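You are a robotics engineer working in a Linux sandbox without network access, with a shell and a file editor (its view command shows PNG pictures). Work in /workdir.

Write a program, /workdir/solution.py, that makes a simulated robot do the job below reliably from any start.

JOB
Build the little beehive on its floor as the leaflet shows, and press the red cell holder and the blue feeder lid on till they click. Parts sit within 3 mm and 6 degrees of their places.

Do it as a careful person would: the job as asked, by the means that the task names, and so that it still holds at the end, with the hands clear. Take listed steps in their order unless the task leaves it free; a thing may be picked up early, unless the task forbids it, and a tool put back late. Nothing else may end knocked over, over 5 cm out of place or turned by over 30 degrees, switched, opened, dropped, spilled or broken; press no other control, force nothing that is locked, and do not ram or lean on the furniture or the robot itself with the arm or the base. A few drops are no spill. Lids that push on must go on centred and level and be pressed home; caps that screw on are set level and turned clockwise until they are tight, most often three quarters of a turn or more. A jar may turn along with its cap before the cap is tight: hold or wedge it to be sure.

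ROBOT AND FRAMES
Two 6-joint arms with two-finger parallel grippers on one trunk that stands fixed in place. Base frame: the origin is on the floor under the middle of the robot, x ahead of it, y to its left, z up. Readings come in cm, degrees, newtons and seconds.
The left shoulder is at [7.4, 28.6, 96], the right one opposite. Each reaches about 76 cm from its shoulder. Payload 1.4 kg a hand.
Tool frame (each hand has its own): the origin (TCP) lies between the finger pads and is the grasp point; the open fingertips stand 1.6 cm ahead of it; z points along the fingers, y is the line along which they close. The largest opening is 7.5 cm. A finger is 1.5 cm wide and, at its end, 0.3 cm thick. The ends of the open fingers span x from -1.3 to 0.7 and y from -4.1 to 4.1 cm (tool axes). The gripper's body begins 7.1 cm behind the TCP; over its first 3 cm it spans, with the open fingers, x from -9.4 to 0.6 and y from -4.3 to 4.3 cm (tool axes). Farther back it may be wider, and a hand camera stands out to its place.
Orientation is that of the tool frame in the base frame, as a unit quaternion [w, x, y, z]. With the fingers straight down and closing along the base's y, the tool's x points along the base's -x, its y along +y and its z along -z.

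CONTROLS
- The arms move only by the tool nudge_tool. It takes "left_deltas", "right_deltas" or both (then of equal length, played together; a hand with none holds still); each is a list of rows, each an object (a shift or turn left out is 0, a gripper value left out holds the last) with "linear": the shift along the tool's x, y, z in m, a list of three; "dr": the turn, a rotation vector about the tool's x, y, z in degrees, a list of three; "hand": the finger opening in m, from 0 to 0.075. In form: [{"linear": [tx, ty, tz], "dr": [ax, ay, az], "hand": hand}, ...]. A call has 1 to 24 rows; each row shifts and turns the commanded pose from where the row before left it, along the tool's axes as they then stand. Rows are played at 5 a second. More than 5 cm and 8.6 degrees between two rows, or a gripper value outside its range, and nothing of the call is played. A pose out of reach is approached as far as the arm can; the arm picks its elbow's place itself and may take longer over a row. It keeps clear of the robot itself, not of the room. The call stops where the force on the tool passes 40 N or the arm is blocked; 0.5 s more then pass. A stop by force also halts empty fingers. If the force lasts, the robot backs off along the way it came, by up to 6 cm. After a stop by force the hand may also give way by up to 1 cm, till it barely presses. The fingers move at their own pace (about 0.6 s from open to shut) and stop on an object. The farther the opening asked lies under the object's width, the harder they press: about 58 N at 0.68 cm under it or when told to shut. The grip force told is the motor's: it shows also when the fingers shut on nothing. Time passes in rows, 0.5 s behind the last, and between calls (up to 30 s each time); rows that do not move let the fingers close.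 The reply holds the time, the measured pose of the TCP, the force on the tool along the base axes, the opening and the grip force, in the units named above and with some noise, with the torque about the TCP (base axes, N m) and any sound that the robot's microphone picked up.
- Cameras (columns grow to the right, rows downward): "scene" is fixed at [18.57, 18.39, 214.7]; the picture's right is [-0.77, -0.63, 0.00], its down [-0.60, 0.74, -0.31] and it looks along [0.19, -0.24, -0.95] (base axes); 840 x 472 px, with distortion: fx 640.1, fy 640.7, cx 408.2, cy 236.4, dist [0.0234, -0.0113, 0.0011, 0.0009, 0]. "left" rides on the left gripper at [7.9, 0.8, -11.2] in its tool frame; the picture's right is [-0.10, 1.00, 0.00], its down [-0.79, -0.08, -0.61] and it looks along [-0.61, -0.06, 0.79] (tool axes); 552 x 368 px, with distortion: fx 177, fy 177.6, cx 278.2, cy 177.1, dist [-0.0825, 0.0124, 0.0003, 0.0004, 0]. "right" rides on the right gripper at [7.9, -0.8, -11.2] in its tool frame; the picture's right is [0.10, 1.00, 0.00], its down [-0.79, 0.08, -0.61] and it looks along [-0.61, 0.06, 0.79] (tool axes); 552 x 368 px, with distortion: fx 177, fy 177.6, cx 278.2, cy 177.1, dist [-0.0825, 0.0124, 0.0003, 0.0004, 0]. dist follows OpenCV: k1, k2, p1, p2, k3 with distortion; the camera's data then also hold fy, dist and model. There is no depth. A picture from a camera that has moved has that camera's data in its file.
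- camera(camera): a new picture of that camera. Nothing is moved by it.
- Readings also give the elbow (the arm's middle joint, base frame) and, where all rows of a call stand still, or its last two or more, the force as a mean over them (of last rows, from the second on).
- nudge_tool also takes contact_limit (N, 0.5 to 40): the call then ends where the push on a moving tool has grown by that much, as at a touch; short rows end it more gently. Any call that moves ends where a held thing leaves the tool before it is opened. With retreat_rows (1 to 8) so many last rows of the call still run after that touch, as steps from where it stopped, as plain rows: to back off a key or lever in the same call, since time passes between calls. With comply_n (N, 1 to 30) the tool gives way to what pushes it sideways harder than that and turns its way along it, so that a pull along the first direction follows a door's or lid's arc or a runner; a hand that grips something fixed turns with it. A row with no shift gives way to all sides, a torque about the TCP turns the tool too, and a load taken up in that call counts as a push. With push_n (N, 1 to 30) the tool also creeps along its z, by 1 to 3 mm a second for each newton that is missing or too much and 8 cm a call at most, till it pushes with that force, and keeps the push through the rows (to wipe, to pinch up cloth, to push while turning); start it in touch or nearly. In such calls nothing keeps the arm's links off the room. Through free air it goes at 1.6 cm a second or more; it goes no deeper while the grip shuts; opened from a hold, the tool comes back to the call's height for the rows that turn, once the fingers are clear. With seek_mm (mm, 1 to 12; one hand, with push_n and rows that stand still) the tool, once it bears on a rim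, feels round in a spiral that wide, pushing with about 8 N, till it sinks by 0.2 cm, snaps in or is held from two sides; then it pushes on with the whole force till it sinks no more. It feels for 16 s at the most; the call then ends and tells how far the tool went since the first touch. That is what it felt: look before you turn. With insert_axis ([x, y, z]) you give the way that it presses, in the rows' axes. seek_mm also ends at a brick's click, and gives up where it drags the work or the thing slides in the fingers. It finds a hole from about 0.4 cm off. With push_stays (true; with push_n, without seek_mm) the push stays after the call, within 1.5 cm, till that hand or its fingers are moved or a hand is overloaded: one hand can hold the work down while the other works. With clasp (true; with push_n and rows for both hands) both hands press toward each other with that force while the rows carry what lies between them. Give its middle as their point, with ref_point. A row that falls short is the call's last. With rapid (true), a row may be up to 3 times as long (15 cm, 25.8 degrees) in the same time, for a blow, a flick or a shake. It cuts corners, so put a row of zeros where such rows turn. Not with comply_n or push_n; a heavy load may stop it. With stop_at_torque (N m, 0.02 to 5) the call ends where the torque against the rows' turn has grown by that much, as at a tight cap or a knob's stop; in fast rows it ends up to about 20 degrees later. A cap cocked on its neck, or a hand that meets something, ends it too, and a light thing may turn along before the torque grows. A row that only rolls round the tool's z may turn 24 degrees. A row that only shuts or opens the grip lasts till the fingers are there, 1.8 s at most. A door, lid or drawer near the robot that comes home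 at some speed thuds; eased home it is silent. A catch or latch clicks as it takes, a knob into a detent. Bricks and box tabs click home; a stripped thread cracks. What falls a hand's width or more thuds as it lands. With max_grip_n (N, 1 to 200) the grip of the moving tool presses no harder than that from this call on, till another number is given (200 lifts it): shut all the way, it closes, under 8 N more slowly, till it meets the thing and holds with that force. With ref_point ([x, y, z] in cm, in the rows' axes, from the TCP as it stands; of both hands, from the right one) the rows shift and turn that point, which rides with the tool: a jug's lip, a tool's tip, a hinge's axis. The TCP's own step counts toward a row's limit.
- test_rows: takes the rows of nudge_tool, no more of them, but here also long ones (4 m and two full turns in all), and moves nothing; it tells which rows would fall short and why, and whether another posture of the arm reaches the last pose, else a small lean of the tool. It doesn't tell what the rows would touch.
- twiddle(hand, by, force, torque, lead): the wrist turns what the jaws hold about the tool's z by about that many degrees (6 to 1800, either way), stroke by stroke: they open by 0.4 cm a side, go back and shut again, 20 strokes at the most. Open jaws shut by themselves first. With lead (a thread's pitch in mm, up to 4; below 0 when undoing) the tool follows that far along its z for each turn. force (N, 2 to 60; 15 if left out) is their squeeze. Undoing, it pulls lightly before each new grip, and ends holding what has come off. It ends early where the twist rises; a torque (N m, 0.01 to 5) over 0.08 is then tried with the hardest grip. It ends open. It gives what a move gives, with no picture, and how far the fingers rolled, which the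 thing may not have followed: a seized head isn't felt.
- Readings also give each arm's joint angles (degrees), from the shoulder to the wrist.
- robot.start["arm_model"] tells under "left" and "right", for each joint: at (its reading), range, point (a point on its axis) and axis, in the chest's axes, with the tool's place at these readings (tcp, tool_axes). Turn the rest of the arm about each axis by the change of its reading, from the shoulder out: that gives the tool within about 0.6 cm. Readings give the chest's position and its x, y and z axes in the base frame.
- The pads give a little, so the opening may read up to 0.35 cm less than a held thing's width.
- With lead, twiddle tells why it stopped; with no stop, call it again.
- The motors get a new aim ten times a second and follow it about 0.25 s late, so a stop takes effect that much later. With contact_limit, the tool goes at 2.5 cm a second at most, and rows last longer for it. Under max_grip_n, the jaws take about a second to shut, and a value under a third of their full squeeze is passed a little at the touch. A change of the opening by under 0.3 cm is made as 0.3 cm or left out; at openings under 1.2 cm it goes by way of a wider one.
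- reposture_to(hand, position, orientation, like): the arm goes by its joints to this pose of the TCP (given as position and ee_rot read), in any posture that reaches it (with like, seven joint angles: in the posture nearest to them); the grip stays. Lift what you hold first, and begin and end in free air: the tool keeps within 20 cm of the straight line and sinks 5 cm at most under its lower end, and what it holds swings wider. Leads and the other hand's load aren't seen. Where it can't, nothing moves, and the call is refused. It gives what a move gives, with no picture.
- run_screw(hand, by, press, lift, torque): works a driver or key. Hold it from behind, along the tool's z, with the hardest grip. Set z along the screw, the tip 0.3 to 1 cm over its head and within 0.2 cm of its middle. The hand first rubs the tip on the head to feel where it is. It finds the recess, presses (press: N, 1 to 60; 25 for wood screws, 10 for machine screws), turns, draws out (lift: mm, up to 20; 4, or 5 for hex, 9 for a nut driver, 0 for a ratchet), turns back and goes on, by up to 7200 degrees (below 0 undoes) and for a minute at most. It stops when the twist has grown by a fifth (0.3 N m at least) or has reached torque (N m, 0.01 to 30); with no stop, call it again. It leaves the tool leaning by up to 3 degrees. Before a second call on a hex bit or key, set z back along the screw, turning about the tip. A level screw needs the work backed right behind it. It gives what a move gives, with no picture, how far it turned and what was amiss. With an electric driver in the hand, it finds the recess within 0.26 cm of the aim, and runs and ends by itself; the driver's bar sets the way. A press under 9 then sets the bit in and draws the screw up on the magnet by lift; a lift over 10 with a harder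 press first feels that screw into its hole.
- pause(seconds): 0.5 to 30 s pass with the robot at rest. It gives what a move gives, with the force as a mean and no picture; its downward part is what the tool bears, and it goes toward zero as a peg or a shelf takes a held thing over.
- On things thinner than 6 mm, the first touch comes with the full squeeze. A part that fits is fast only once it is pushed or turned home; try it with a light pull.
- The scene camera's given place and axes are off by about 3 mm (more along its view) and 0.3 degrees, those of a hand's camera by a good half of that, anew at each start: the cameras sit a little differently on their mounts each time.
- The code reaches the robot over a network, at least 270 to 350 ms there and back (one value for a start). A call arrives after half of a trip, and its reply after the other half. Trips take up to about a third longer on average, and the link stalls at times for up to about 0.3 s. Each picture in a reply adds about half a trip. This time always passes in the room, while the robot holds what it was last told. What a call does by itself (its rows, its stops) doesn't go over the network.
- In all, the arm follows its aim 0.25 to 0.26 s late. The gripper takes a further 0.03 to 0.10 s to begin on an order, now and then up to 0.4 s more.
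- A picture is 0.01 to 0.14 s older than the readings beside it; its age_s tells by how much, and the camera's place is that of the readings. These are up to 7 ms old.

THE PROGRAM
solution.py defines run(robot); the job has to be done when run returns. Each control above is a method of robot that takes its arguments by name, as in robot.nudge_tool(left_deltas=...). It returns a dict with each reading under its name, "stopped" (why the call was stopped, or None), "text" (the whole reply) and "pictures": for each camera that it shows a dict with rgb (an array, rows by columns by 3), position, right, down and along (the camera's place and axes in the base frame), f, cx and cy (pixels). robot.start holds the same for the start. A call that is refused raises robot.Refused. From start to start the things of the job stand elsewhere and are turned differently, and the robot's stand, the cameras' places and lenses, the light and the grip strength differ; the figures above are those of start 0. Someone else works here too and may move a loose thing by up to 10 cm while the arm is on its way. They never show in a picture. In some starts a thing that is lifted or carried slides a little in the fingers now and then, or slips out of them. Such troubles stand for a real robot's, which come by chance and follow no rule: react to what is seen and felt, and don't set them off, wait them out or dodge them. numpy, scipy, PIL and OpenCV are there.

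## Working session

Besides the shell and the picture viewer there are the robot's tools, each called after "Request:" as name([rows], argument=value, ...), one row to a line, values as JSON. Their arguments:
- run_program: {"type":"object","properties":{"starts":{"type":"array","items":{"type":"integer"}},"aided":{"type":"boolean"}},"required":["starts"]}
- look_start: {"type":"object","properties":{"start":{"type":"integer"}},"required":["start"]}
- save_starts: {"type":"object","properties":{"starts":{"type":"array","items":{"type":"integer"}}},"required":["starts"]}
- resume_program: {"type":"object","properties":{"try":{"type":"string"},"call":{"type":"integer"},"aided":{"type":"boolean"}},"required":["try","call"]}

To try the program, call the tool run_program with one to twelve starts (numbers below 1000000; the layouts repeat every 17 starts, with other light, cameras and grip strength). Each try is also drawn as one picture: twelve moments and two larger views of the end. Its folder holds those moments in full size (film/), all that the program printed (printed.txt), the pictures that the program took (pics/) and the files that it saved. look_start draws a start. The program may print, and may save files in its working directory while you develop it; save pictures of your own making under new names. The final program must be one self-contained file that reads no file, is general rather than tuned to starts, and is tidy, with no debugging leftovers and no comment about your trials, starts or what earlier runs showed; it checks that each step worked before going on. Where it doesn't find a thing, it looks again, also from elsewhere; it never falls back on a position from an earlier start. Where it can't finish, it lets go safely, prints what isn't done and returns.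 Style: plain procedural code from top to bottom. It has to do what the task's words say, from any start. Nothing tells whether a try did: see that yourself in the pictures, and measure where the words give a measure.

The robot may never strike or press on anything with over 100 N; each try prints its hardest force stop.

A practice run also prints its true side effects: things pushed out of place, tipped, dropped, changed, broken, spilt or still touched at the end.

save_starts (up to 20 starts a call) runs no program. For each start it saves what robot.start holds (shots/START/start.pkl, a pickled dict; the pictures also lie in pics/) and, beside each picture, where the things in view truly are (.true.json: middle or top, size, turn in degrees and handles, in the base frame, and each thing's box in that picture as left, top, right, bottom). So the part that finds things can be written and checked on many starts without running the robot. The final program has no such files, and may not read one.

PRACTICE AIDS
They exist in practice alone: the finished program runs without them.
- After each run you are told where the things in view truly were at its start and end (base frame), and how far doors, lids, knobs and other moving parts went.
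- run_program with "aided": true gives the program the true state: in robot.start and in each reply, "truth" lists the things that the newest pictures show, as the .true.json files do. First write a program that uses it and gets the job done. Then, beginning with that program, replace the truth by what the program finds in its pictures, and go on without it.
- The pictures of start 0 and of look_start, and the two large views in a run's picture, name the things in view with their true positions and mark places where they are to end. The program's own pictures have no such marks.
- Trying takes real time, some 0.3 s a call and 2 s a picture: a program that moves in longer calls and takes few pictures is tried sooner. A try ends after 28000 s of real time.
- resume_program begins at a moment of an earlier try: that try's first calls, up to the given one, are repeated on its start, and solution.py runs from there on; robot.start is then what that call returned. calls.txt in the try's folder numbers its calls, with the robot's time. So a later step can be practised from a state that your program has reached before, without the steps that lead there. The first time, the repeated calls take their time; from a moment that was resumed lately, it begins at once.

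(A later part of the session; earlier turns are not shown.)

```bash
cd /workdir; cat src/f_parts.py src/h_plan.py
```

```text
# -------------------------------------------------------------------------------------------------------------- parts
# The hive's x runs along its long side, and its entrance faces -y.

TABLE = 74.0
FRAMES = ["frame 1", "frame 2", "frame 3", "frame 4"]
SMALL = ["grille", "block", "holder", "dish", "cup", "lid"]
ORDER = ["grille", "block", "box", *FRAMES, "dummy", "crown", "holder", "dish", "cup", "lid", "roof"]

SHAPES = {
    "floor": make_shape(
        mirrored((7.7, 8.9, 5.3, 6.5, 0, 0.4), "xy") + mirrored((4.2, 8.9, -6.5, 6.5, 0.4, 0.8), "x")
        + mirrored((-4.2, 4.2, 2.7, 6.5, 0.4, 0.8), "y") + mirrored((4.95, 8.9, -6.5, 6.5, 0.8, 1.4), "x")
        + mirrored((-4.95, 4.95, 3.45, 6.5, 0.8, 1.4), "y") + mirrored((7.5, 8.9, -6.5, 6.5, 1.4, 3.0), "x")
        + mirrored((3.55, 7.5, -6.5, -5.5, 1.4, 3.0), "x") + mirrored((6.75, 7.35, 4.75, 5.35, 1.4, 3.9), "xy")
        + mirrored((2.6, 3.4, -5.25, -5.0, 1.4, 1.7), "x") + mirrored((2.6, 3.4, -6.9, -6.65, 1.4, 1.7), "x")
        + [(-7.5, 7.5, 5.5, 6.5, 1.4, 3.0), (-5.5, 5.5, -9.5, -6.5, 1.0, 1.4)]),
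    "grille": make_shape([(-4.8, 4.8, -3.3, 3.3, 0, 0.4), (-2, 2, -0.55, 0.55, 0.4, 1.6)]),
    "block": make_shape([(-3.4, 3.4, -0.6, 0.6, 0.7, 1.55)] + mirrored((1.07, 3.4, -0.6, 0.6, 0, 0.7), "x")),
    "box": make_shape(
        mirrored((7.5, 8.9, -6.5, 6.5, 0, 9), "x") + mirrored((-7.5, 7.5, 5.5, 6.5, 0, 8), "y")
        + mirrored((-7.5, 7.5, 6.1, 6.5, 8, 9), "y") + mirrored((0.9, 2.1, 5.5, 6.1, 8, 9), "xy")
        + mirrored((3.9, 5.1, 5.5, 6.1, 8, 9), "xy") + mirrored((6.9, 7.5, 5.5, 6.1, 8, 9), "xy"),
        [(x, 0, 0, 0.25, 9, 9.75) for x in (-8.2, 8.2)]),
    **dict.fromkeys(FRAMES, make_shape(
        [(-0.8, 0.8, -6, 6, 6.7, 7.6), (-0.6, 0.6, -4.4, 4.4, 0, 0.65), (-0.3, 0.3, -4.4, 4.4, 0.65, 6.7)]
        + mirrored((-0.6, 0.6, 4.4, 5, 0, 6.7), "y"))),
    "dummy": make_shape([(-0.8, 0.8, -6, 6, 6.7, 7.6), (-0.5, 0.5, -5, 5, 0, 6.7)]),
    "crown": make_shape([(-8.9, 8.9, -6.5, 6.5, 0, 0.8), (0.6, 1.9, -3.1, 3.1, 0.8, 2.4)],
                        holes=[(-4.2, 0, 1.14, 0.8), (4.8, 0, 0.94, 0.8), (-8.2, 0, 0.35, 0.8), (8.2, 0, 0.35, 0.8)]),
    "holder": make_shape(tubes=[(0, 0, 0, 0.78, 0, 0.66), (0, 0, 0, 1.4, 0.66, 2.0)]),
    "dish": make_shape(tubes=[(0, 0, 0, 1.0, 0, 0.6), (0, 0, 0, 3.0, 0.6, 0.9), (0, 0, 2.67, 3.0, 0.9, 3.0),
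                              (0, 0, 0, 0.65, 0.9, 2.3)]),
    "cup": make_shape(tubes=[(0, 0, 0, 1.25, 0, 1.9)]),
    "lid": make_shape(tubes=[(0, 0, 0, 2.6, 0, 0.4), (0, 0, 0, 3.0, 0.4, 0.67), (0, 0, 0, 0.85, 0.67, 1.8)]),
    "roof": make_shape([(-9.8, 9.8, -7.4, 7.4, 0, 5.9), (-10, 10, -7.6, 7.6, 5.9, 6.05),
                        (-4.45, 4.45, -0.9, 0.9, 6.05, 7.8)]),
    "stand": make_shape(
        [(-8.5, 8.5, -6.3, 6.3, 0, 0.6)] + mirrored((-8.5, 8.5, 5.4, 6.3, 0.6, 7.9), "y")
        + mirrored((1.1, 2.3, 5.4, 6.3, 7.9, 8.2), "xy") + mirrored((4.5, 5.7, 5.4, 6.3, 7.9, 8.2), "xy")
        + mirrored((7.9, 8.5, 5.4, 6.3, 7.9, 8.2), "xy")),
    "leaflet": make_shape([(-21, 21, 0, 14, 0, 0.1)], spacing=0.8),
    "sheet": make_shape([(-21, 21, 0, 29.7, 0, 0.2)], spacing=0.8)}
IN_STAND = {name: shifted(x, 0, 1.2) for name, x in zip(FRAMES + ["dummy"], (-6.8, -3.4, 3.4, 6.8, 0))}
COMES_WITH = {"stand": IN_STAND, "leaflet": {"sheet": shifted(z=0.8) @ turned(x=59)}}


def finger_outline(opening):
    """Points along the edges at which a hand's camera sees its own fingers against the room."""
    knots = np.array([(-4.4, 0.09, -3.4), (-1.58, -0.05, 0.02), (-0.35, -0.03, 1.49), (0.65, 0.03, 1.6),
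                      (0.65, 0.24, 1.6), (0.6, 0.75, -1.08), (0.72, 2.0, -4.39)]) + (0, opening / 2, 0)
    lines = [np.linspace(knots[i], knots[i + 1], 15) * (1, side, 1) for i in (0, 1, 2, 4, 5) for side in (-1, 1)]
    return {"points": np.vstack([(line[1:] + line[:-1]) / 2 for line in lines]), "tubes": [],
            "along": unit(np.vstack([np.diff(line, axis=0) for line in lines]))}


OUTLINES = {**SHAPES, **dict.fromkeys(HANDS, finger_outline(7.5))}


def make_part(fold, holds, carrier=None, seat=(0, 0, 0), rims=(0.0,), lift=0.0, key=0.0, clicks=False):
    """fold: in how many turns the part looks the same. holds: where the fingertips take it, as (x, y, z, heading,
    width). rims: at what heights above its seat it can catch. lift: from how high it has to come straight down.
    key: the height, in the part, of what has to fit."""
    grasps = [(tool_pose((x, y, z + 0.5 * abs(np.sin(np.radians(pitch)))), heading, pitch) @ shifted(-0.15, 0, -1.6),
               width, ((pitch - 10) / 20 if clicks else pitch / 55) ** 2)
              for x, y, z, heading, width in holds for pitch in np.arange(-30, 61, 7.5)]
    return {"turns": np.array([turned(z=360 * i / fold) for i in range(fold)]), "round": fold > 2,
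            **{column: np.array(values) for column, values in zip(("grasps", "widths", "costs"), zip(*grasps))},
            "carrier": carrier, "seat": shifted(*seat), "rims": rims, "lift": max(lift, *rims), "key": key * UP,
            "clicks": clicks}


PARTS = {
    "floor": make_part(1, [(x, -0.4, 1.75, heading, 1.4) for x in (-8.2, 8.2) for heading in (-90, 90)]
                       + [(0, 6, 1.75, heading, 1.0) for heading in (0, 180)]),
    "grille": make_part(2, [(0, 0, 0.65, 0, 1.1)], "floor", (0, 0, 0.8), (0.6,), 3.1),
    "block": make_part(2, [(0, 0, 0.4, 0, 1.2), (0, 0, 0.4, 90, 6.8)], "floor", (0, -5.95, 1.4), (1.6, 0.3)),
    "box": make_part(2, [(side * 8.2, 0, 6.8, 90, 1.4) for side in (-1, 1)]
                     + [(0, side * 6, 6.3, 0, 1.0) for side in (-1, 1)], "floor", (0, 0, 3), (0.9,)),
    **{name: make_part(2, [(0, 0, 6.65, 90, 1.6)], "box", (x, 0, 1.3), (1.0,), 8.3, key=6.7)
       for name, x in zip(FRAMES + ["dummy"], (-6, -3, 0, 3, 6))},
    "crown": make_part(1, [(1.25, 0, 1.05, heading, 1.3) for heading in (-90, 90)], "box", (0, 0, 9), (0.75,)),
    "holder": make_part(24, [(0, 0, 1.05, 0, 2.8)], "crown", (4.8, 0, 0.14), (0.66,), 2.4, clicks=True),
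    "dish": make_part(24, [(0, 0, 1.3, 0, 6.0)], "crown", (-4.2, 0, 0.2), (0.6,), 2.2),
    "cup": make_part(24, [(0, 0, 0.7, 0, 2.5)], "dish", (0, 0, 0.9), (1.4,), 2.1),
    "lid": make_part(24, [(0, 0, 0.9, 0, 1.7)], "dish", (0, 0, 2.6), (0.4,), clicks=True),
    "roof": make_part(2, [(x, 0, 6.4, 0, 1.8) for x in (0.5, 2)], "crown", (0, 0, -1.0), (1.8,), 5.6)}
BUILT = []


def seat_in_hive(name):
    part = PARTS[name]
    return part["seat"] if part["carrier"] is None else seat_in_hive(part["carrier"]) @ part["seat"]


def seat_of(name):
    return where(PARTS[name]["carrier"]) @ PARTS[name]["seat"]


# ----------------------------------------------------------------------------------------------------------- planning
# Choices are weighed by costs; BARRED or more means that it can't be done.

BARRED = 100.0
REST = {"left": np.array([15.0, -32, 110, 78, 0, 0]), "right": np.array([-15.0, -32, 110, 78, 0, 0])}
MOST_INWARD = 72.0      # the swing at which an arm meets the trunk
SHUNNED = {hand: [] for hand in HANDS}      # postures that the arm has failed to reach
TRUNK = make_shape([(-20, 14, -50, 50, 0, 97), (-20, 12, -14, 14, 97, 160)], spacing=20)


def skin(hulls, spacing):
    """Points all over these convex pieces."""
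    points = []
    for face in np.vstack([hull["faces"] for hull in hulls]):
        count = int(np.ceil(length(face - np.roll(face, 1, axis=0)).max() / spacing))
        points += [(i, j, count - i - j) @ face / count for i in range(count + 1) for j in range(count + 1 - i)]
    points = np.array(points)
    spread = np.unique(np.round(points / spacing), axis=0, return_index=True)[1]
    return np.vstack([points[spread]] + [hull["corners"] for hull in hulls])


FINGER_SKIN = np.vstack([skin(FINGER_HULLS[:1], 0.5), skin(FINGER_HULLS[1:], 1.2)])
PALM_SKIN = skin(PALM_HULLS + CAMERA_HULLS, 2.0)
HAND_SKIN = skin(PALM_HULLS + CAMERA_HULLS, 4.0)
HAND_CORNERS = np.vstack([PALM_HULLS[0]["corners"], CAMERA_HULLS[0]["corners"]])
LINK_SKINS = {index: skin([LINK_HULLS[index]], 7.0) for index in (2, 3)}
HAND_MARGINS = np.r_[np.tile(0.07 * (1.6 - FINGER_SKIN[:, 2]), 2), np.full(len(PALM_SKIN), 1.0)]


def hand_points(opening):
    finger = FINGER_SKIN + (0, opening / 2, 0)
    return np.vstack([finger, finger * (1, -1, 1), PALM_SKIN])


def outside_bounds(shape, points):
    return length(np.maximum(np.maximum(shape["low"] - points, points - shape["high"]), 0))


def hand_room(tool, opening, names):
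    """The least room, up to 1 cm, that the hand has beyond its margins."""
    points = carried(tool, hand_points(opening))
    room = min(1.0, np.min(points[:, 2] - HAND_MARGINS) - TABLE + 0.1)
    for name in names:
        local = into(where(name), points)
        near = outside_bounds(SHAPES[name], local) < HAND_MARGINS + room
        if near.any():
            room = min(room, np.min(depth_outside(SHAPES[name], local[near]) - HAND_MARGINS[near]))
    return room


def crowding(tool, opening, names):
    """The cost of a hand's nearness to these things."""
    room = hand_room(tool, opening, names)
    return BARRED if room < -0.15 else 8 * max(0.3 - room, 0)


def strain(hand, tools):
    """The cost of tool poses for the arm's joints and for coming near to the trunk."""
    joints = joints_for(hand, tools)
    room = np.minimum(joints - JOINT_LOW, JOINT_HIGH - joints)
    room[..., 0] = np.minimum(room[..., 0], MOST_INWARD + joints[..., 0] * np.sign(ARM_FOOT[hand][1]))
    ahead = np.min(tools[..., 0, :3] @ HAND_CORNERS.T, axis=-1) + tools[..., 0, 3] - TRUNK["high"][0]
    room = np.concatenate([room, ahead[..., None]], axis=-1)
    tight = np.maximum(1 - room / (40, 40, 60, 18, 70, 35, 10), 0)
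    shunned = sum(20 * np.maximum(1 - length(joints - posture) / 30, 0) for posture in SHUNNED[hand])
    return tight ** 2 @ (3, 3, 6, 2, 3, 3, 5) + shunned + BARRED * (room < (5, 5, 13, 3, 8, 6, 3.5)).any(axis=-1)


def lifting_strain(hand, name, tools):
    """The cost of holding a part with these tool poses and of lifting it from there."""
    lifted = strain(hand, shifted(z=max(PARTS[name]["lift"], 2.5) + 2) @ tools)
    return strain(hand, tools) + np.where(lifted < BARRED, lifted / 2, lifted) + PARTS[name]["costs"]


def grasp_strain(hand, name, frames):
    """The cost of taking a part at these poses, for each of its turns and grasps."""
    return lifting_strain(hand, name, frames[..., None, None, :, :] @ PARTS[name]["turns"][:, None] @ PARTS[name]["grasps"])


def rough_cost(name, starts, goals):
    """The cost of taking a part from start to goal poses in one grasp, whatever stands in the way."""
    return np.min([(0.6 * grasp_strain(hand, name, starts).min(axis=-2) + grasp_strain(hand, name, goals).min(axis=-2))
                   .min(axis=-1) for hand in HANDS], axis=0)


def others_than(name):
    return [other for other in things() if name not in lineage(other)]


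def askew(grasps, skew, lean):
    """The grasps, turned about the part's upright and leant aside. The closing fingers bring the part into line."""
    out = turned(z=skew) @ grasps @ turned(x=lean)
    out[..., 3] += (grasps - out) @ (0, 0, 1.6, 1)
    return out


def skew_cost(name, skew, lean):
    """The cost of a grasp that is askew. The part has to have room to turn."""
    points = carried(where(name) @ turned(z=skew), SHAPES[name]["points"])
    room = min(gaps_to(other, where(other), points) for other in others_than(name)) if skew else 1
    return abs(skew) / 6 + abs(lean) / 4 + BARRED * (room < 0.5)


def best_grasp(name, goal, slants):
    """The best plan to take a part to the goal with one of these pairs of skew and lean; None if there is none."""
    part = PARTS[name]
    grasps = part["turns"][:, None] @ part["grasps"]
    tools = where(name) @ np.concatenate([askew(grasps, *slant) for slant in slants]), goal @ grasps
    costs = [np.array([lifting_strain(hand, name, end) for hand in HANDS]) for end in tools]
    costs[0] += np.repeat([skew_cost(name, *slant) for slant in slants], len(grasps))[:, None]
    openings = {}
    while True:
        totals = 0.6 * costs[0].min(axis=1) + costs[1].min(axis=1)
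        side, index = np.unravel_index(totals.argmin(), totals.shape)
        if totals[side, index] >= BARRED / 2:
            return None
        keys = [(end, costs[end][side, :, index].argmin(), index) for end in (0, 1)]
        width, way = part["widths"][index], keys[0][1]
        slant = slants[way // len(grasps)]
        if all(key in openings for key in keys):
            return {"cost": totals[side, index], "hand": HANDS[side], "opening": openings[keys[0]], "width": width,
                    "grasp": grasps[way % len(grasps), index], "slant": slant}
        end, way, _ = key = next(key for key in keys if key not in openings)
        tool = tools[end][way, index]
        if end == 0:
            wide = width + 2.4 + abs(slant[0]) / 10
            cost, openings[key] = min((crowding(tool, opening, things()) + wide - opening, opening)
                                      for opening in np.minimum(wide - np.array([0, 0.8, 1.4]), 7.5))
        else:
            cost, openings[key] = crowding(tool, width + 0.6, others_than(name)), None
        costs[end][:, way, index] += cost


def plan_grasp(name, goal):
    """The hand, grasp and opening to take a part to the goal; askew only if no hand can take it squarely at all."""
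    plan = best_grasp(name, goal, [(0, 0)])
    if plan or name not in loose_things() or best_grasp(name, where(name), [(0, 0)]):
        return plan
    skews = range(-45, 46, 15) if is_upright(name) and not PARTS[name]["round"] else [0]
    return best_grasp(name, goal, list(itertools.product(skews, (0, -7, 7, -14, 14))))


def can_fetch(name, spot, site):
    """Whether a hand could take a part from this spot to its seat, with the hive at that site built up to it."""
    now = dict(WORLD)
    put("floor", site)
    for earlier in ORDER[len(BUILT):ORDER.index(name)]:
        put(earlier, seat_of(earlier), PARTS[earlier]["carrier"])
    put(name, spot)
    plan = best_grasp(name, seat_of(name), [(0, 0)])
    WORLD.update(now)
    return plan is not None and plan["cost"] < 12


def footprint(name, margin):
    low, high = SHAPES[name]["low"] - margin, SHAPES[name]["high"] + margin
    return corners(*(np.linspace(low[i], high[i], int((high[i] - low[i]) / 1.5) + 2) for i in (0, 1)), (0.5,))


def table_poses(xs, ys, turns):
    return np.array([shifted(x, y, TABLE) @ turned(z=turn) for x, y, turn in corners(xs, ys, turns)])


def spread_over(frames, points):
    return np.einsum("nij,mj->nmi", frames[:, :3, :3], points) + frames[:, None, :3, 3]


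def gaps_to(name, frame, points):
    """How near each set of points comes to a thing at that pose."""
    return outside_bounds(SHAPES[name], into(frame, points)).min(axis=-1)


def table_cost(points, room):
    """The cost of each set of points for lying off the table, or with less than this room from anything unknown."""
    known = GROUND["bare"].copy()
    for name in things():
        known |= outside_bounds(SHAPES[name], into(where(name), CELLS)) < 2.5 + SHAPES[name]["high"][2] / 3
    known = cv2.morphologyEx(known.reshape(90, -1).astype(np.uint8), cv2.MORPH_CLOSE, np.ones((2, 2)))
    clear = cv2.morphologyEx(known | (off_table(CELLS) > -1.5).reshape(90, -1), cv2.MORPH_CLOSE, np.ones((3, 3)))
    cells = (points[..., :2] - CELLS[0, :2])[..., ::-1]
    gaps = values_at(cv2.distanceTransform(clear, cv2.DIST_L2, 5), cells).min(axis=-1)
    free = (values_at(known, cells) & (off_table(points) < -0.5)).all(axis=-1)
    return BARRED * ~free + 15 * np.maximum(1 - gaps / room, 0) ** 2


def site_points(sites):
    """The table that the hive needs at these poses of its floor."""
    return spread_over(sites, np.vstack([footprint("floor", 0.3), footprint("roof", 0.3)]))


def choose_site():
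    """Where the hive is best built, and the small parts that lie in the way there."""
    sites = np.vstack([where("floor")[None], table_poses(np.arange(32, 60, 2), np.arange(-18, 15, 2), range(0, 360, 15))])
    points, costs, in_way = site_points(sites), np.r_[0, np.full(len(sites) - 1, 4.0)], {}
    for name in others_than("floor"):
        gaps = gaps_to(name, where(name), points)
        if name in SMALL:
            in_way[name] = gaps < 1.5
            costs += np.where(in_way[name], 2.5, 0.3 * np.maximum(4 - gaps, 0))
        elif WORLD[name]["parent"] is None:
            costs += np.where(gaps < 1, BARRED, 0.6 * np.maximum(4 - gaps, 0))
    costs[1:] += table_cost(points[1:], 8)
    order = np.r_[0, 1 + np.flatnonzero(costs[1:] < BARRED)]
    costs[order[1:]] += rough_cost("floor", sites[0], sites[order[1:]])
    for name in ("grille", "block", "box", FRAMES[0], FRAMES[2], "dummy", "crown", "lid", "roof"):
        seats = sites[order] @ seat_in_hive(name)
        at_seat = np.min([grasp_strain(hand, name, seats).min(axis=(1, 2)) for hand in HANDS], axis=0)
        direct = rough_cost(name, where(name), seats) if name in things() else at_seat
        costs[order] += np.minimum(direct, at_seat + 9) * (1.7 if name in IN_STAND else 1)
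    best = order[costs[order].argmin()]
    return sites[best], [name for name in in_way if in_way[name][best]]


def choose_spot(name, site):
    """A free pose on the table, off the hive's site, that a part can be put at and taken on from; None for none."""
    turns = np.arange(0, 360 / len(PARTS[name]["turns"]), 30)
    spots = table_poses(np.arange(22, 62, 2.5), np.arange(-45, 46, 2.5), turns)
    points = spread_over(spots, footprint(name, 0.3))
    gaps = np.min([gaps_to(other, where(other), points) for other in others_than(name)]
                  + [gaps_to(other, site, points) - 1 for other in ("floor", "roof")], axis=0)
    costs = table_cost(points, 16) + np.where(gaps > 1.5, 0.5 * np.maximum(7 - gaps, 0), BARRED)
    spots, costs, seat = spots[costs < BARRED], costs[costs < BARRED], site @ seat_in_hive(name)
    costs += rough_cost(name, where(name), spots) + np.minimum(rough_cost(name, spots, seat), BARRED / 3)
    return next((spot for spot in spots[np.argsort(costs)[:40]] if plan_grasp(name, spot) and can_fetch(name, spot, site)), None)


def other_hand(hand):
    return HANDS[hand == "left"]


def held_by(hand):
    return [name for name in things() if hand in lineage(name)]


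def hand_and_load(hand):
    """Points on a hand and on what it holds, in the tool's axes."""
    tool = inverse(where(hand))
    load = [carried(tool @ where(name), SHAPES[name]["points"][::1 + len(SHAPES[name]["points"]) // 90])
            for name in held_by(hand)]
    return np.vstack([HAND_SKIN, corners((-1, 0.7), np.array([-0.5, 0.5]) * ARMS[hand]["opening"], (-3, 1.6))] + load)


def is_clear(hand):
    """Whether a hand and its load are well away from the table and the things on it."""
    points = carried(where(hand), hand_and_load(hand))
    gaps = [gaps_to(name, where(name), points) for name in things() if hand not in lineage(name)]
    return min(gaps + [points[:, 2].min() - TABLE]) > 2


def way_cost(hand, postures, other_hulls):
    """For each posture: the cost of coming near to things, the table, the trunk and the other arm."""
    points = spread_over(np.array([true_tool(hand, joints) for joints in postures]), hand_and_load(hand))
    frames = np.array([joint_frames(hand, joints) for joints in postures])
    whole = np.hstack([points] + [spread_over(frames[:, index], part) for index, part in LINK_SKINS.items()])
    gaps = [gaps_to(name, where(name), whole) for name in things() if hand not in lineage(name)]
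    gaps.append(depth_outside(TRUNK, whole.reshape(-1, 3)).reshape(len(postures), -1).min(axis=1))
    for hull, frame in other_hulls:
        gaps.append((into(frame, whole) @ hull["planes"][:, :3].T + hull["planes"][:, 3]).max(axis=2).min(axis=1) - 1.5)
    gaps, height = np.min(gaps, axis=0), points[..., 2].min(axis=1) - TABLE
    return np.maximum(3.5 - gaps, 0) ** 2 + 20 * (np.minimum(gaps, height) < 0.5) + np.maximum(11 - height, 0) / 5


def postures_along(hand, corners_of_way, shift, turn):
    """Postures along straight joint moves, no more than about a shift and a turn of the tool apart."""
    postures = []
    for first, second in zip(corners_of_way, corners_of_way[1:]):
        tools = [tool_at(hand, joints) for joints in np.linspace(first, second, 7)]
        steps = np.array([step_between(*pair) for pair in zip(tools, tools[1:])])
        count = 6 * max(length(steps[:, :3]).max() / shift, length(steps[:, 3:]).max() / turn)
        postures += list(np.linspace(first, second, max(1, int(np.ceil(count))) + 1)[1:])
    return postures


def plan_way(hand, goal):
    """The cost and the corners, in joint angles, of the clearest way from the arm's posture to the goal."""
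    start, hulls = ARMS[hand]["joints"], robot_hulls(other_hand(hand))
    best = np.inf, None
    for first, second, drawn_in in sorted(itertools.product((0, 12, 28), (0, 12, 28), (0, 0.45)), key=sum):
        vias = [np.clip(end + rise * np.array([0, -1, 0, 1, 0, 0]), JOINT_LOW + 3, JOINT_HIGH - 3)
                for end, rise in ((start, first), (goal, second))]
        vias[1:1] = [(1 - drawn_in) * (vias[0] + vias[1]) / 2 + drawn_in * REST[hand]] if drawn_in else []
        effort = (first + second + 60 * drawn_in) / 20
        if effort < best[0]:
            way = [start, *vias, goal]
            cost = effort + way_cost(hand, postures_along(hand, way, 3, 12) + [goal], hulls).sum()
            best = min(best, (cost, way), key=lambda pair: pair[0])
    return best


def assume(hand, joints):
    ARMS[hand]["joints"] = joints
    put(hand, true_tool(hand, joints))


def is_in_way(other, goal):
    """Whether the way of one arm to a posture would be clearer with the other arm parked."""
    hand, now = other_hand(other), ARMS[other]["joints"]
    cost = plan_way(hand, goal)[0]
    if cost < 1 or np.abs(now - REST[other]).max() < 5:
        return False
    assume(other, REST[other])
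    cost -= plan_way(hand, goal)[0]
    assume(other, now)
    return cost > 1


def plan_watch(worker, name, drop):
    """The posture from which the other hand's camera best sees a part in the worker's hand come down by drop."""
    hand, now = other_hand(worker), {side: ARMS[side]["joints"] for side in HANDS}
    hulls, eye = robot_hulls(worker), where(hand + " camera")
    assume(worker, joints_to_read(worker, shifted(z=-drop) @ where(worker)))
    hulls += robot_hulls(worker)
    low, high = np.maximum(SHAPES[name]["low"], (-99, -99, PARTS[name]["key"][2])), SHAPES[name]["high"]
    points = carried(where(name), corners(*np.linspace(low, np.minimum(high, (99, 99, low[2] + 2.5)), 4).T))
    target, best_range = points.mean(axis=0), 19 + 0.35 * length(high - low)
    options = corners(np.arange(-180, 180, 15), (25, 40, 55, 70), (-80, -40, 0, 40, 80))
    sights = np.tile([tool_pose(target, *option) for option in options], (4, 1, 1))
    ranges = np.repeat(best_range + np.array([0, 4, 9, 16]), len(options))
    tools = sights @ turned(y=6) @ shifted(*-WORLD[hand + " camera"]["pose"][:3, 3])
    tools[:, :3, 3] -= ranges[:, None] * sights[:, :3, 2]
    tools, ranges = np.vstack([tools, where(hand)[None]]), np.r_[ranges, length(target - eye[:3, 3])]
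    lines = np.vstack([sights[:, :3, 2], unit(target - eye[:3, 3])])
    alike = lines @ unit(target - where(worker + " camera")[:3, 3])
    costs = strain(hand, tools) / 2 + np.abs(ranges - best_range) / 4 + 4 * alike ** 2 + 6 * (lines[:, 2] + 0.65) ** 2
    costs[-1] += -0.8 if lines[-1] @ eye[:3, 2] > 0.7 else BARRED
    best = np.inf, REST[hand]
    for index in np.argsort(costs)[:150]:
        if costs[index] < min(best[0], BARRED / 2):
            joints = joints_to_read(hand, tools[index])
            assume(hand, joints)
            hidden = robot_hides(hand + " camera", points) | things_hide(hand + " camera", points, loose_things())
            cost = costs[index] + 8 * hidden.mean() + 3 * way_cost(hand, [joints], hulls)[0]
            best = min(best, (cost, joints), key=lambda pair: pair[0])
    for side in HANDS:
        assume(side, now[side])
    return best[1]
```

```bash
cd /workdir; cat src/i_move.py src/j_look.py
```

```text
# ------------------------------------------------------------------------------------------------------------- moving
# A joint's command has to lead its reading by a steady sag and, while it turns, by the slack of its friction. Both are
# learnt on the way. A joint that breaks loose goes some least way, so a smaller change needs a run-up.

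SAG = np.array([0.0, -0.27, 0.0, -0.2, 0.0, 0.05])
SLACK = np.array([0.35, 1.22, 0.78, 0.6, 0.65, 0.6])
LEAST_CHANGE = np.array([0.25, 0.5, 0.45, 0.35, 0.35, 0.35])
RUN_UP = np.array([0.7, 1.1, 1.1, 1.0, 1.0, 1.0])
RUN_UP_WAY = np.array([1, 1, 1, -1, 1, 1])
RUN_UP_ERROR = np.array([0.12, 0.23, 0.35, 0.22, 0.15, 0.18])
STIFFNESS = np.array([80.0, 80.0, 80.0, 10.0, 10.0, 10.0])      # N m per radian
JOINT_SETS = np.array(list(itertools.product((0, 1), repeat=6)))
SHOULDER = np.eye(6)[1]
TCP = np.zeros(3)
HEARD = []


def take_readings(reply):
    HEARD.extend(sound for sound in ("click", "snap") if sound in reply["text"])
    for hand in HANDS:
        ARMS[hand]["opening"] = reply[hand + "_opening"]
        assume(hand, read_joints(reply, hand))


def wake_arms(robot):
    """Takes the first readings, and sets the cameras where they are said to be."""
    pictures = robot.start["pictures"]
    take_readings(robot.start)
    put("scene camera", camera_pose(pictures["scene"]))
    for hand in HANDS:
        ARMS[hand].update(command=ARMS[hand]["joints"], sag=SAG, slack=SLACK, seen_at=None, width=0.0,
                          doubt=np.array([np.diag([0.2, slack / 4]) ** 2 for slack in SLACK]))
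        put(hand + " camera", where(hand) @ inverse(read_tool(robot.start, hand)) @ camera_pose(pictures[hand]), hand)


def doubt_sag(hand, degrees):
    ARMS[hand]["doubt"][:, 0, 0] += degrees ** 2


def learn_lead(hand, way, shortfall):
    """A Kalman step for each joint's sag and slack, from how far it fell short of its aim when turning that way."""
    arm, rates = ARMS[hand], np.c_[np.abs(way), way]
    spread = np.einsum("jab,jb->ja", arm["doubt"], rates)
    gain = spread / (np.sum(spread * rates, axis=1) + RUN_UP_ERROR ** 2)[:, None]
    arm["sag"] = np.clip(arm["sag"] + gain[:, 0] * np.clip(shortfall, -0.8, 0.8), -3, 3)
    arm["slack"] = np.clip(arm["slack"] + gain[:, 1] * np.clip(shortfall, -0.4, 0.4), SLACK / 3, SLACK * 2.5)
    arm["doubt"] += np.diag([0.05, 0.015]) ** 2 - gain[:, :, None] * spread[:, None]


def rows_through(hand, commands):
    tools = [tool_at(hand, joints) for joints in [ARMS[hand]["command"], *commands]]
    return [row_between(*pair) for pair in zip(tools, tools[1:])]


def stay_put(robot, hand, reply):
    """Makes the place where the arm has got to its command again."""
    ARMS[hand].update(command=ARMS[hand]["joints"], sag=SAG)
    doubt_sag(hand, 0.3)
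    take_readings(robot.reposture_to(hand=hand, position=reply[hand + "_position"], orientation=reply[hand + "_ee_rot"],
                                     like=reply[hand + "_joint angles"]))


def play(robot, hand, commands, opening=None):
    """Plays joint commands as rows, and makes sure that the arm got through and still has what it held."""
    arm = ARMS[hand]
    commands = np.clip(commands, JOINT_LOW + (0, 0, 6, 0, 0, 0), JOINT_HIGH)
    commands = postures_along(hand, [arm["command"], *commands], 4.6, 8.0)
    rows = rows_through(hand, commands)
    if opening is not None:
        rows[0]["hand"] = min(opening, 7.5) / 100
    for first in range(0, len(rows), 24):
        reply = robot.nudge_tool(**{hand + "_deltas": rows[first:first + 24]})
        take_readings(reply)
        arm["command"] = commands[first:first + 24][-1]
        hindered = reply["stopped"] or "out of reach" in reply["text"]
        if "out of reach" in reply["text"]:
            SHUNNED[hand].append(arm["command"])
        if hindered:
            stay_put(robot, hand, reply)
        if held_by(hand) and arm["opening"] < arm["width"] / 3:
            name = held_by(hand)[0]
            forget(name)
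            raise Trouble(f"the {name} slipped out of the fingers")
        if hindered:
            raise Trouble(f"the {hand} arm was hindered")
    return reply


def set_grip(robot, hand, opening):
    play(robot, hand, [ARMS[hand]["command"]] * 3, opening)
    doubt_sag(hand, 0.3)


def travel(robot, hand, goal, opening=None):
    """Takes the arm briskly to a posture, clear of everything."""
    arm, goal = ARMS[hand], np.clip(goal, JOINT_LOW + (2, 2, 10, 2, 2, 2), JOINT_HIGH - 2)
    if np.abs(goal - arm["joints"]).max() < 3 and (opening is None or abs(opening - arm["opening"]) < 0.3):
        return
    way = plan_way(hand, goal)[1]
    last = next((corner for corner in way[::-1] if np.abs(goal - corner).max() > 1), way[0])
    end = goal + arm["sag"] + arm["slack"] * np.clip((goal - last) / 3, -0.6, 0.6)
    fine = postures_along(hand, [arm["command"], *way[1:-1], end], 0.75, 1.45)
    steps = {0, 2, *range(5, len(fine), 3 if held_by(hand) else 5), *(len(fine) - back for back in (1, 2, 4))}
    commands = [posture for step, posture in enumerate(fine) if step in steps] + [end, goal + arm["sag"]]
    trial = robot.test_rows(**{hand + "_deltas": rows_through(hand, commands[::-1 - len(commands) // 24][::-1])})
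    if hand + " hand would fall short" in trial:
        SHUNNED[hand].append(goal)
        raise Trouble(f"the {hand} arm can't get there")
    reply = play(robot, hand, commands, opening)
    doubt_sag(hand, 0.2)
    if np.abs(goal - arm["joints"]).max() > 3.5:
        stay_put(robot, hand, reply)


def park(robot, hand):
    travel(robot, hand, REST[hand])


def go_to(robot, hand, tool, opening=None):
    """Takes the tool briskly to a pose; the other arm makes way first where it has to."""
    goal = joints_to_read(hand, tool)
    if is_in_way(other_hand(hand), goal):
        park(robot, other_hand(hand))
    travel(robot, hand, goal, opening)


def creep(robot, hand, change, free=True, run_up=False):
    """Turns the joints slowly by change and leaves them slack. In free air it learns their sag and slack."""
    arm, way = ARMS[hand], np.sign(change)
    if run_up:
        way = np.where(np.abs(change) < RUN_UP, np.abs(way) * RUN_UP_WAY, way)
    aim = arm["joints"] + change
    end = aim + arm["sag"] + way * arm["slack"]
    if run_up:
        ramp = [end - share * way * (RUN_UP + 2 * arm["slack"]) for share in (1, 1, 0.75, 0.5, 0.25, 0)]
    else:
        count = max(2, len(postures_along(hand, [arm["joints"], aim], 0.6, 1.8)))
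        ramp = list(np.linspace(end - change - 0.1 * way * arm["slack"], end, count + 1))
    play(robot, hand, ramp + [end, end, aim + arm["sag"]])
    if free:
        learn_lead(hand, way, aim - arm["joints"])


def point_rates(hand, point):
    """The jacobian for a point in the tool's axes."""
    rates = jacobian(hand, ARMS[hand]["joints"])
    rates[:3] += np.cross(np.radians(rates[3:].T), where(hand)[:3, :3] @ point).T
    return rates


def best_change(hand, rates, wanted, run_up=False):
    """The change that does most of what the wanted one does, by these weighed rates. Each joint that turns adds its
    own error, and one that would turn by under its least change without a run-up is unsure."""
    joints, miss, used = ARMS[hand]["joints"], rates @ wanted, rates.T * JOINT_SETS[:, :, None]
    changes = np.linalg.solve(used @ used.transpose(0, 2, 1) + 0.01 * np.eye(6), (used @ miss)[..., None])[..., 0]
    changes = (np.clip(joints + changes, JOINT_LOW + SLACK + 0.5, JOINT_HIGH - SLACK - 0.5) - joints) * JOINT_SETS
    errors = RUN_UP_ERROR * 0.6 if run_up else np.where(np.abs(changes) < LEAST_CHANGE, LEAST_CHANGE, 0.07)
    costs = length(np.hstack([changes @ rates.T - miss, errors * JOINT_SETS * length(rates.T)]))
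    return changes[run_up + np.argmin(costs[int(run_up):])]


def steer(robot, hand, goal, point=TCP, twist=0.4, free=True):
    """One slow step toward a tool pose, judged at a point in the tool's axes. twist: the turn that hardly matters."""
    rates = point_rates(hand, point) / np.array([0.06, 0.06, 0.1, 0.7, 0.7, twist])[:, None]
    change = best_change(hand, rates, joints_to_read(hand, goal) - ARMS[hand]["joints"])
    if change.any():
        creep(robot, hand, change, free)


def glide(robot, hand, goal, point=TCP, twist=0.4, within=0.25):
    """Moves the hand slowly, and straight up or down, to a tool pose."""
    def miss():
        return carried(goal, point) - carried(where(hand), point)

    for _ in range(int(abs(miss()[2]) / 3.2) + 3):
        rise = miss()[2]
        steer(robot, hand, shifted(z=rise / np.ceil(abs(rise) / 3.5 + 1e-6) - rise) @ goal, point, twist)
        if length(miss()) < within:
            return
    if length(miss()) > within + 0.4:
        raise Trouble(f"the {hand} hand is blocked")


def lift(robot, hand, height, gently=True):
    """Raises the hand straight up, as far as the arm reaches."""
    start = where(hand)
    rises = [1.0] * gently + list(np.linspace(gently, height, int(np.ceil((height - gently) / 3.5)) + 1)[1:])
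    for rise in rises:
        if rise == rises[0] or strain(hand, shifted(z=rise) @ start) < BARRED:
            steer(robot, hand, shifted(z=rise) @ start, free=rise > 1)


def sink(robot, hand, goal, point=TCP, twist=0.4):
    """Lowers the hand along the upright line through the goal till it bears on something or is well under the goal."""
    step = 0.7
    while step < 1.5 and where(hand)[2, 3] > goal[2, 3] - 0.4:
        height = where(hand)[2, 3]
        steer(robot, hand, shifted(z=height - step - goal[2, 3]) @ goal, point, twist, free=False)
        if height - where(hand)[2, 3] < 0.35:
            step += 0.5 if where(hand)[2, 3] > goal[2, 3] + 0.2 else 1


def bear_down(robot, hand, force):
    """Sets the arm to press straight down with about this force, in newtons, from where it stands."""
    arm = ARMS[hand]
    lead = -np.degrees(np.degrees(jacobian(hand, arm["joints"])[2]) / 100 * force / STIFFNESS)
    end = arm["joints"] + arm["sag"] + lead
    return play(robot, hand, postures_along(hand, [arm["command"], end], 0.8, 2) + [end])


# ------------------------------------------------------------------------------------------------------------ looking

ERROR_SPREAD = np.array([0.5, 0.7, 0.7, 1.5, 1.5, 1.5, 0.3, 0.3, 0.3])
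HAND_SPREAD = np.array([0.5, 0.5, 0.5, 1.2, 1.2, 1.2])
SURVEY = [(15, -32, 110, 78, 0, 0), (-22, -10, 92, 80, 0, 0), (-25, 22, 55, 84, 0, 0), (10, 10, 70, 82, 0, 0)]
SURE = {"leaflet": 0.2, "roof": 0.42, "crown": 0.3, "floor": 0.22, "stand": 0.3, "box": 0.35,
        "grille": 0.45, "dish": 0.42, "lid": 0.45, "block": 0.4, "holder": 0.45, "cup": 0.45,
        **dict.fromkeys(IN_STAND, 0.4)}
PLAIN, DOUBTFUL = 0.62, 0.42        # of the evidence that a thing is where it is believed to be


def take_views(robot, cameras):
    return [make_view(camera, robot.camera(camera=camera)["pictures"][camera]) for camera in cameras]


def learn_error(hand):
    """Makes the arm's error explain where the hand has been seen to be."""
    arm, seen = ARMS[hand], where(hand)
    for _ in range(2):
        tool = true_tool(hand, arm["joints"])
        miss = (step_between(tool, seen).reshape(2, 3) @ tool[:3, :3].T).ravel()
        rates = np.c_[jacobian(hand, arm["joints"] + arm["error"][:6]), np.eye(6)[:, :3]] * ERROR_SPREAD
        arm["error"] = arm["error"] + ERROR_SPREAD * np.linalg.lstsq(rates, miss, rcond=None)[0]
    arm["seen_at"] = arm["joints"]


def fit_views(views, spreads, boldness=1):
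    """Fits the hands, the things on the table and, within these spreads, the things that are in doubt."""
    hands = sorted((hand for hand in HANDS if any(hand in view["camera"] for view in views)), key=held_by)
    names, doubts = others_than("leaflet"), {}
    spreads = {name: spread * boldness for name, spread in spreads.items()}
    for hand in hands:
        arm = ARMS[hand]
        moved = 99 if arm["seen_at"] is None else np.abs(arm["joints"] - arm["seen_at"]).max()
        doubts[hand] = HAND_SPREAD * min((0.2 + moved / 30) * boldness, 1)
        for name in set(spreads) & set(held_by(hand)):
            lock_on([view for view in views if hand in view["camera"]], family(name), name, spreads[name])
        for share in (1, 0.3) if moved > 15 else (1,):
            lock_on(views, names, hand, doubts[hand] * share)
    for name in spreads:
        if lineage(name)[-1] not in HANDS:
            lock_on(views, family(name), name, spreads[name])
    free = {name: table_spread(name, 0.15, 0.7) for name in names if WORLD[name]["parent"] is None}
    free.update({view["camera"]: np.full(6, 0.2) for view in views if "scene" in view["camera"]}, **doubts)
    free.update(spreads)
    fit = refine(views, names, free, {name: WORLD[name]["pose"] for name in free})
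    for hand in hands:
        learn_error(hand)
    return fit


def colour_seen(views, name):
    """How many of the points inside a thing the views should show, and in what share of them its colour shows."""
    points, matches = carried(where(name), SOLIDS[name]), []
    for view in views:
        pixels, inside = project(view, points)
        hiding = [other for other in things() if other != name]
        inside &= ~robot_hides(view["camera"], points) & ~things_hide(view["camera"], points, hiding)
        matches += list(shares_of(view, values_at(view["soft"], pixels[inside])) @ paint_of(name))
    return len(matches), np.sum(matches) / max(1, len(matches))


def evidence(views, fit, name):
    """How well edges and colours bear out a thing's pose, from 0 to 1. What hardly shows isn't doubted."""
    counts, shares = np.transpose([fit[member] for member in family(name)])
    count, colour = colour_seen(views, name)
    by_colour = max(0.25, counts.sum() / 400 - 0.1) + (1.5 * count * colour + 6) / (count + 12)
    return min((counts @ shares + 10) / (counts.sum() + 14), by_colour)


def look(robot, cameras, spreads):
    """Takes pictures and fits them, with wider spreads where needed. Makes sure that the things in doubt are there."""
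    views, before, fits = take_views(robot, cameras), (dict(WORLD), dict(ARMS)), []
    for boldness in (1, 2.5, 5):
        for state, start in zip((WORLD, ARMS), before):
            state.update({name: dict(entry) for name, entry in start.items()})
        fit = fit_views(views, spreads, boldness)
        scores = {name: evidence(views, fit, name) for name in spreads}
        fits.append((sum(scores.values()) - 0.02 * boldness, scores, dict(WORLD), dict(ARMS)))
        if min(scores.values()) > PLAIN:
            break
    _, scores, world, arms = max(fits, key=lambda entry: entry[0])
    WORLD.update(world)
    for hand in HANDS:
        ARMS[hand] = before[1][hand]
        ARMS[hand].update(arms[hand])
    if min(scores.values()) < DOUBTFUL:
        raise Trouble(f"the {min(scores, key=scores.get)} isn't where it was expected")


def find_in_place(views, name):
    """Looks whether a part that has been lost is in a slot of the stand or on its seat. Returns whether it is."""
    places = [("stand", slot) for slot in IN_STAND.values()] * (name in IN_STAND)
    places += [(PARTS[name]["carrier"], PARTS[name]["seat"])] * (name == ORDER[len(BUILT)])
    last = where(name)
    for carrier, place in [(carrier, where(carrier) @ place) for carrier, place in places if carrier in things()]:
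        taken = any(length(where(other)[:3, 3] - place[:3, 3]) < 1 for other in things() if other in IN_STAND)
        if length((place - last)[:2, 3]) < 8 and not taken:
            put(name, place, carrier)
            lock_on(views, [name], name, seat_spread(name, 1))
            fit = refine(views, [name], {name: seat_spread(name, 1)}, {name: WORLD[name]["pose"]})
            if fit[name][0] > 30 and evidence(views, fit, name) > 0.72:
                return True
            put(name, last, "nowhere")
    return False


def find(views, name):
    """Searches the views for a thing on the table, and keeps it where it fits best if that is well enough."""
    if name in PARTS and find_in_place(views, name):
        return 1.0
    score, frame = search(views, name, shifted(z=TABLE))
    put(name, frame, None if score > SURE[name] else "nowhere")
    return score


def find_bearings(views):
    """From the first views: the table, the large things, and how the cameras sit on the hands and the hands point."""
    for view in views:
        learn_table_tint(view)
    map_ground(views[0])
    for name in SURE:
        put(name, np.eye(4), "nowhere")
    for name, members in COMES_WITH.items():
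        for member, place in members.items():
            put(member, place, name)
    for name in missing_things():
        if name not in SMALL:
            find(views[:1], name)
    for hand, view in zip(HANDS, views[1:]):
        camera = view["camera"]
        refine([view], [hand], {camera: np.array([0.15, 0.15, 0.2, 0.17, 0.17, 0.17])}, {camera: WORLD[camera]["pose"]})
        aim_by_colour(view, hand)


def missing_things():
    return [name for name in SURE if WORLD[name]["parent"] == "nowhere"]


def survey(robot, wanted, least=1):
    """Checks what is on the table and searches for what is missing, from at least so many postures and till the
    wanted things are found."""
    for count, posture in enumerate(SURVEY, 1):
        for hand in HANDS:
            mirror = [1 if hand == "left" else -1, 1, 1, 1, 1, 1]
            travel(robot, hand, np.array(posture, float) * mirror, None if held_by(hand) else 7.5)
        views = take_views(robot, ["scene", *HANDS])
        if not TABLE_TINT:
            find_bearings(views)
        fit = fit_views(views, {name: slip_spread(name, 2) for hand in HANDS for name in held_by(hand)})
        for name in [name for name in fit if WORLD[name]["parent"] is None and evidence(views, fit, name) < DOUBTFUL]:
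            forget(name)
        for view in views:
            map_ground(view)
        for name in missing_things():
            find(views, name)
        if count >= least and set(wanted) <= set(things()):
            return


def slip_spread(name, scale):
    """The spread of a held part, in its own axes: it can shift and turn between the pads, and little across them."""
    across = np.abs(WORLD[name]["pose"][1, :3])
    spread = np.r_[0.25 - 0.19 * across, 0.8 + 1.7 * across] * scale
    spread[5] *= 1e-3 if PARTS[name]["round"] else 1
    return spread


def seat_spread(name, scale):
    return np.array([0.15, 0.15, 0.15, 1.5, 1.5, 1e-3 if PARTS[name]["round"] else 1.5]) * scale


def carrier_spreads(name, scale):
    """The spreads of a thing that carries another, and of what it stands on the table with."""
    base = lineage(name)[-1]
    spreads = {base: table_spread(base, 0.3 * scale, 2 * scale)}
    if name != base:
        spreads[name] = seat_spread(name, 0.5) * (1, 1, 0.1, 0.1, 0.1, 0.3)
    return spreads


def rest_spreads(name, scale):
    """The spreads of a thing at rest, and of what carries it."""
    if WORLD[name]["parent"] is None:
        return {name: table_spread(name, 0.5 * scale, 4 * scale)}
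    return {**carrier_spreads(WORLD[name]["parent"], scale), name: seat_spread(name, scale)}
```

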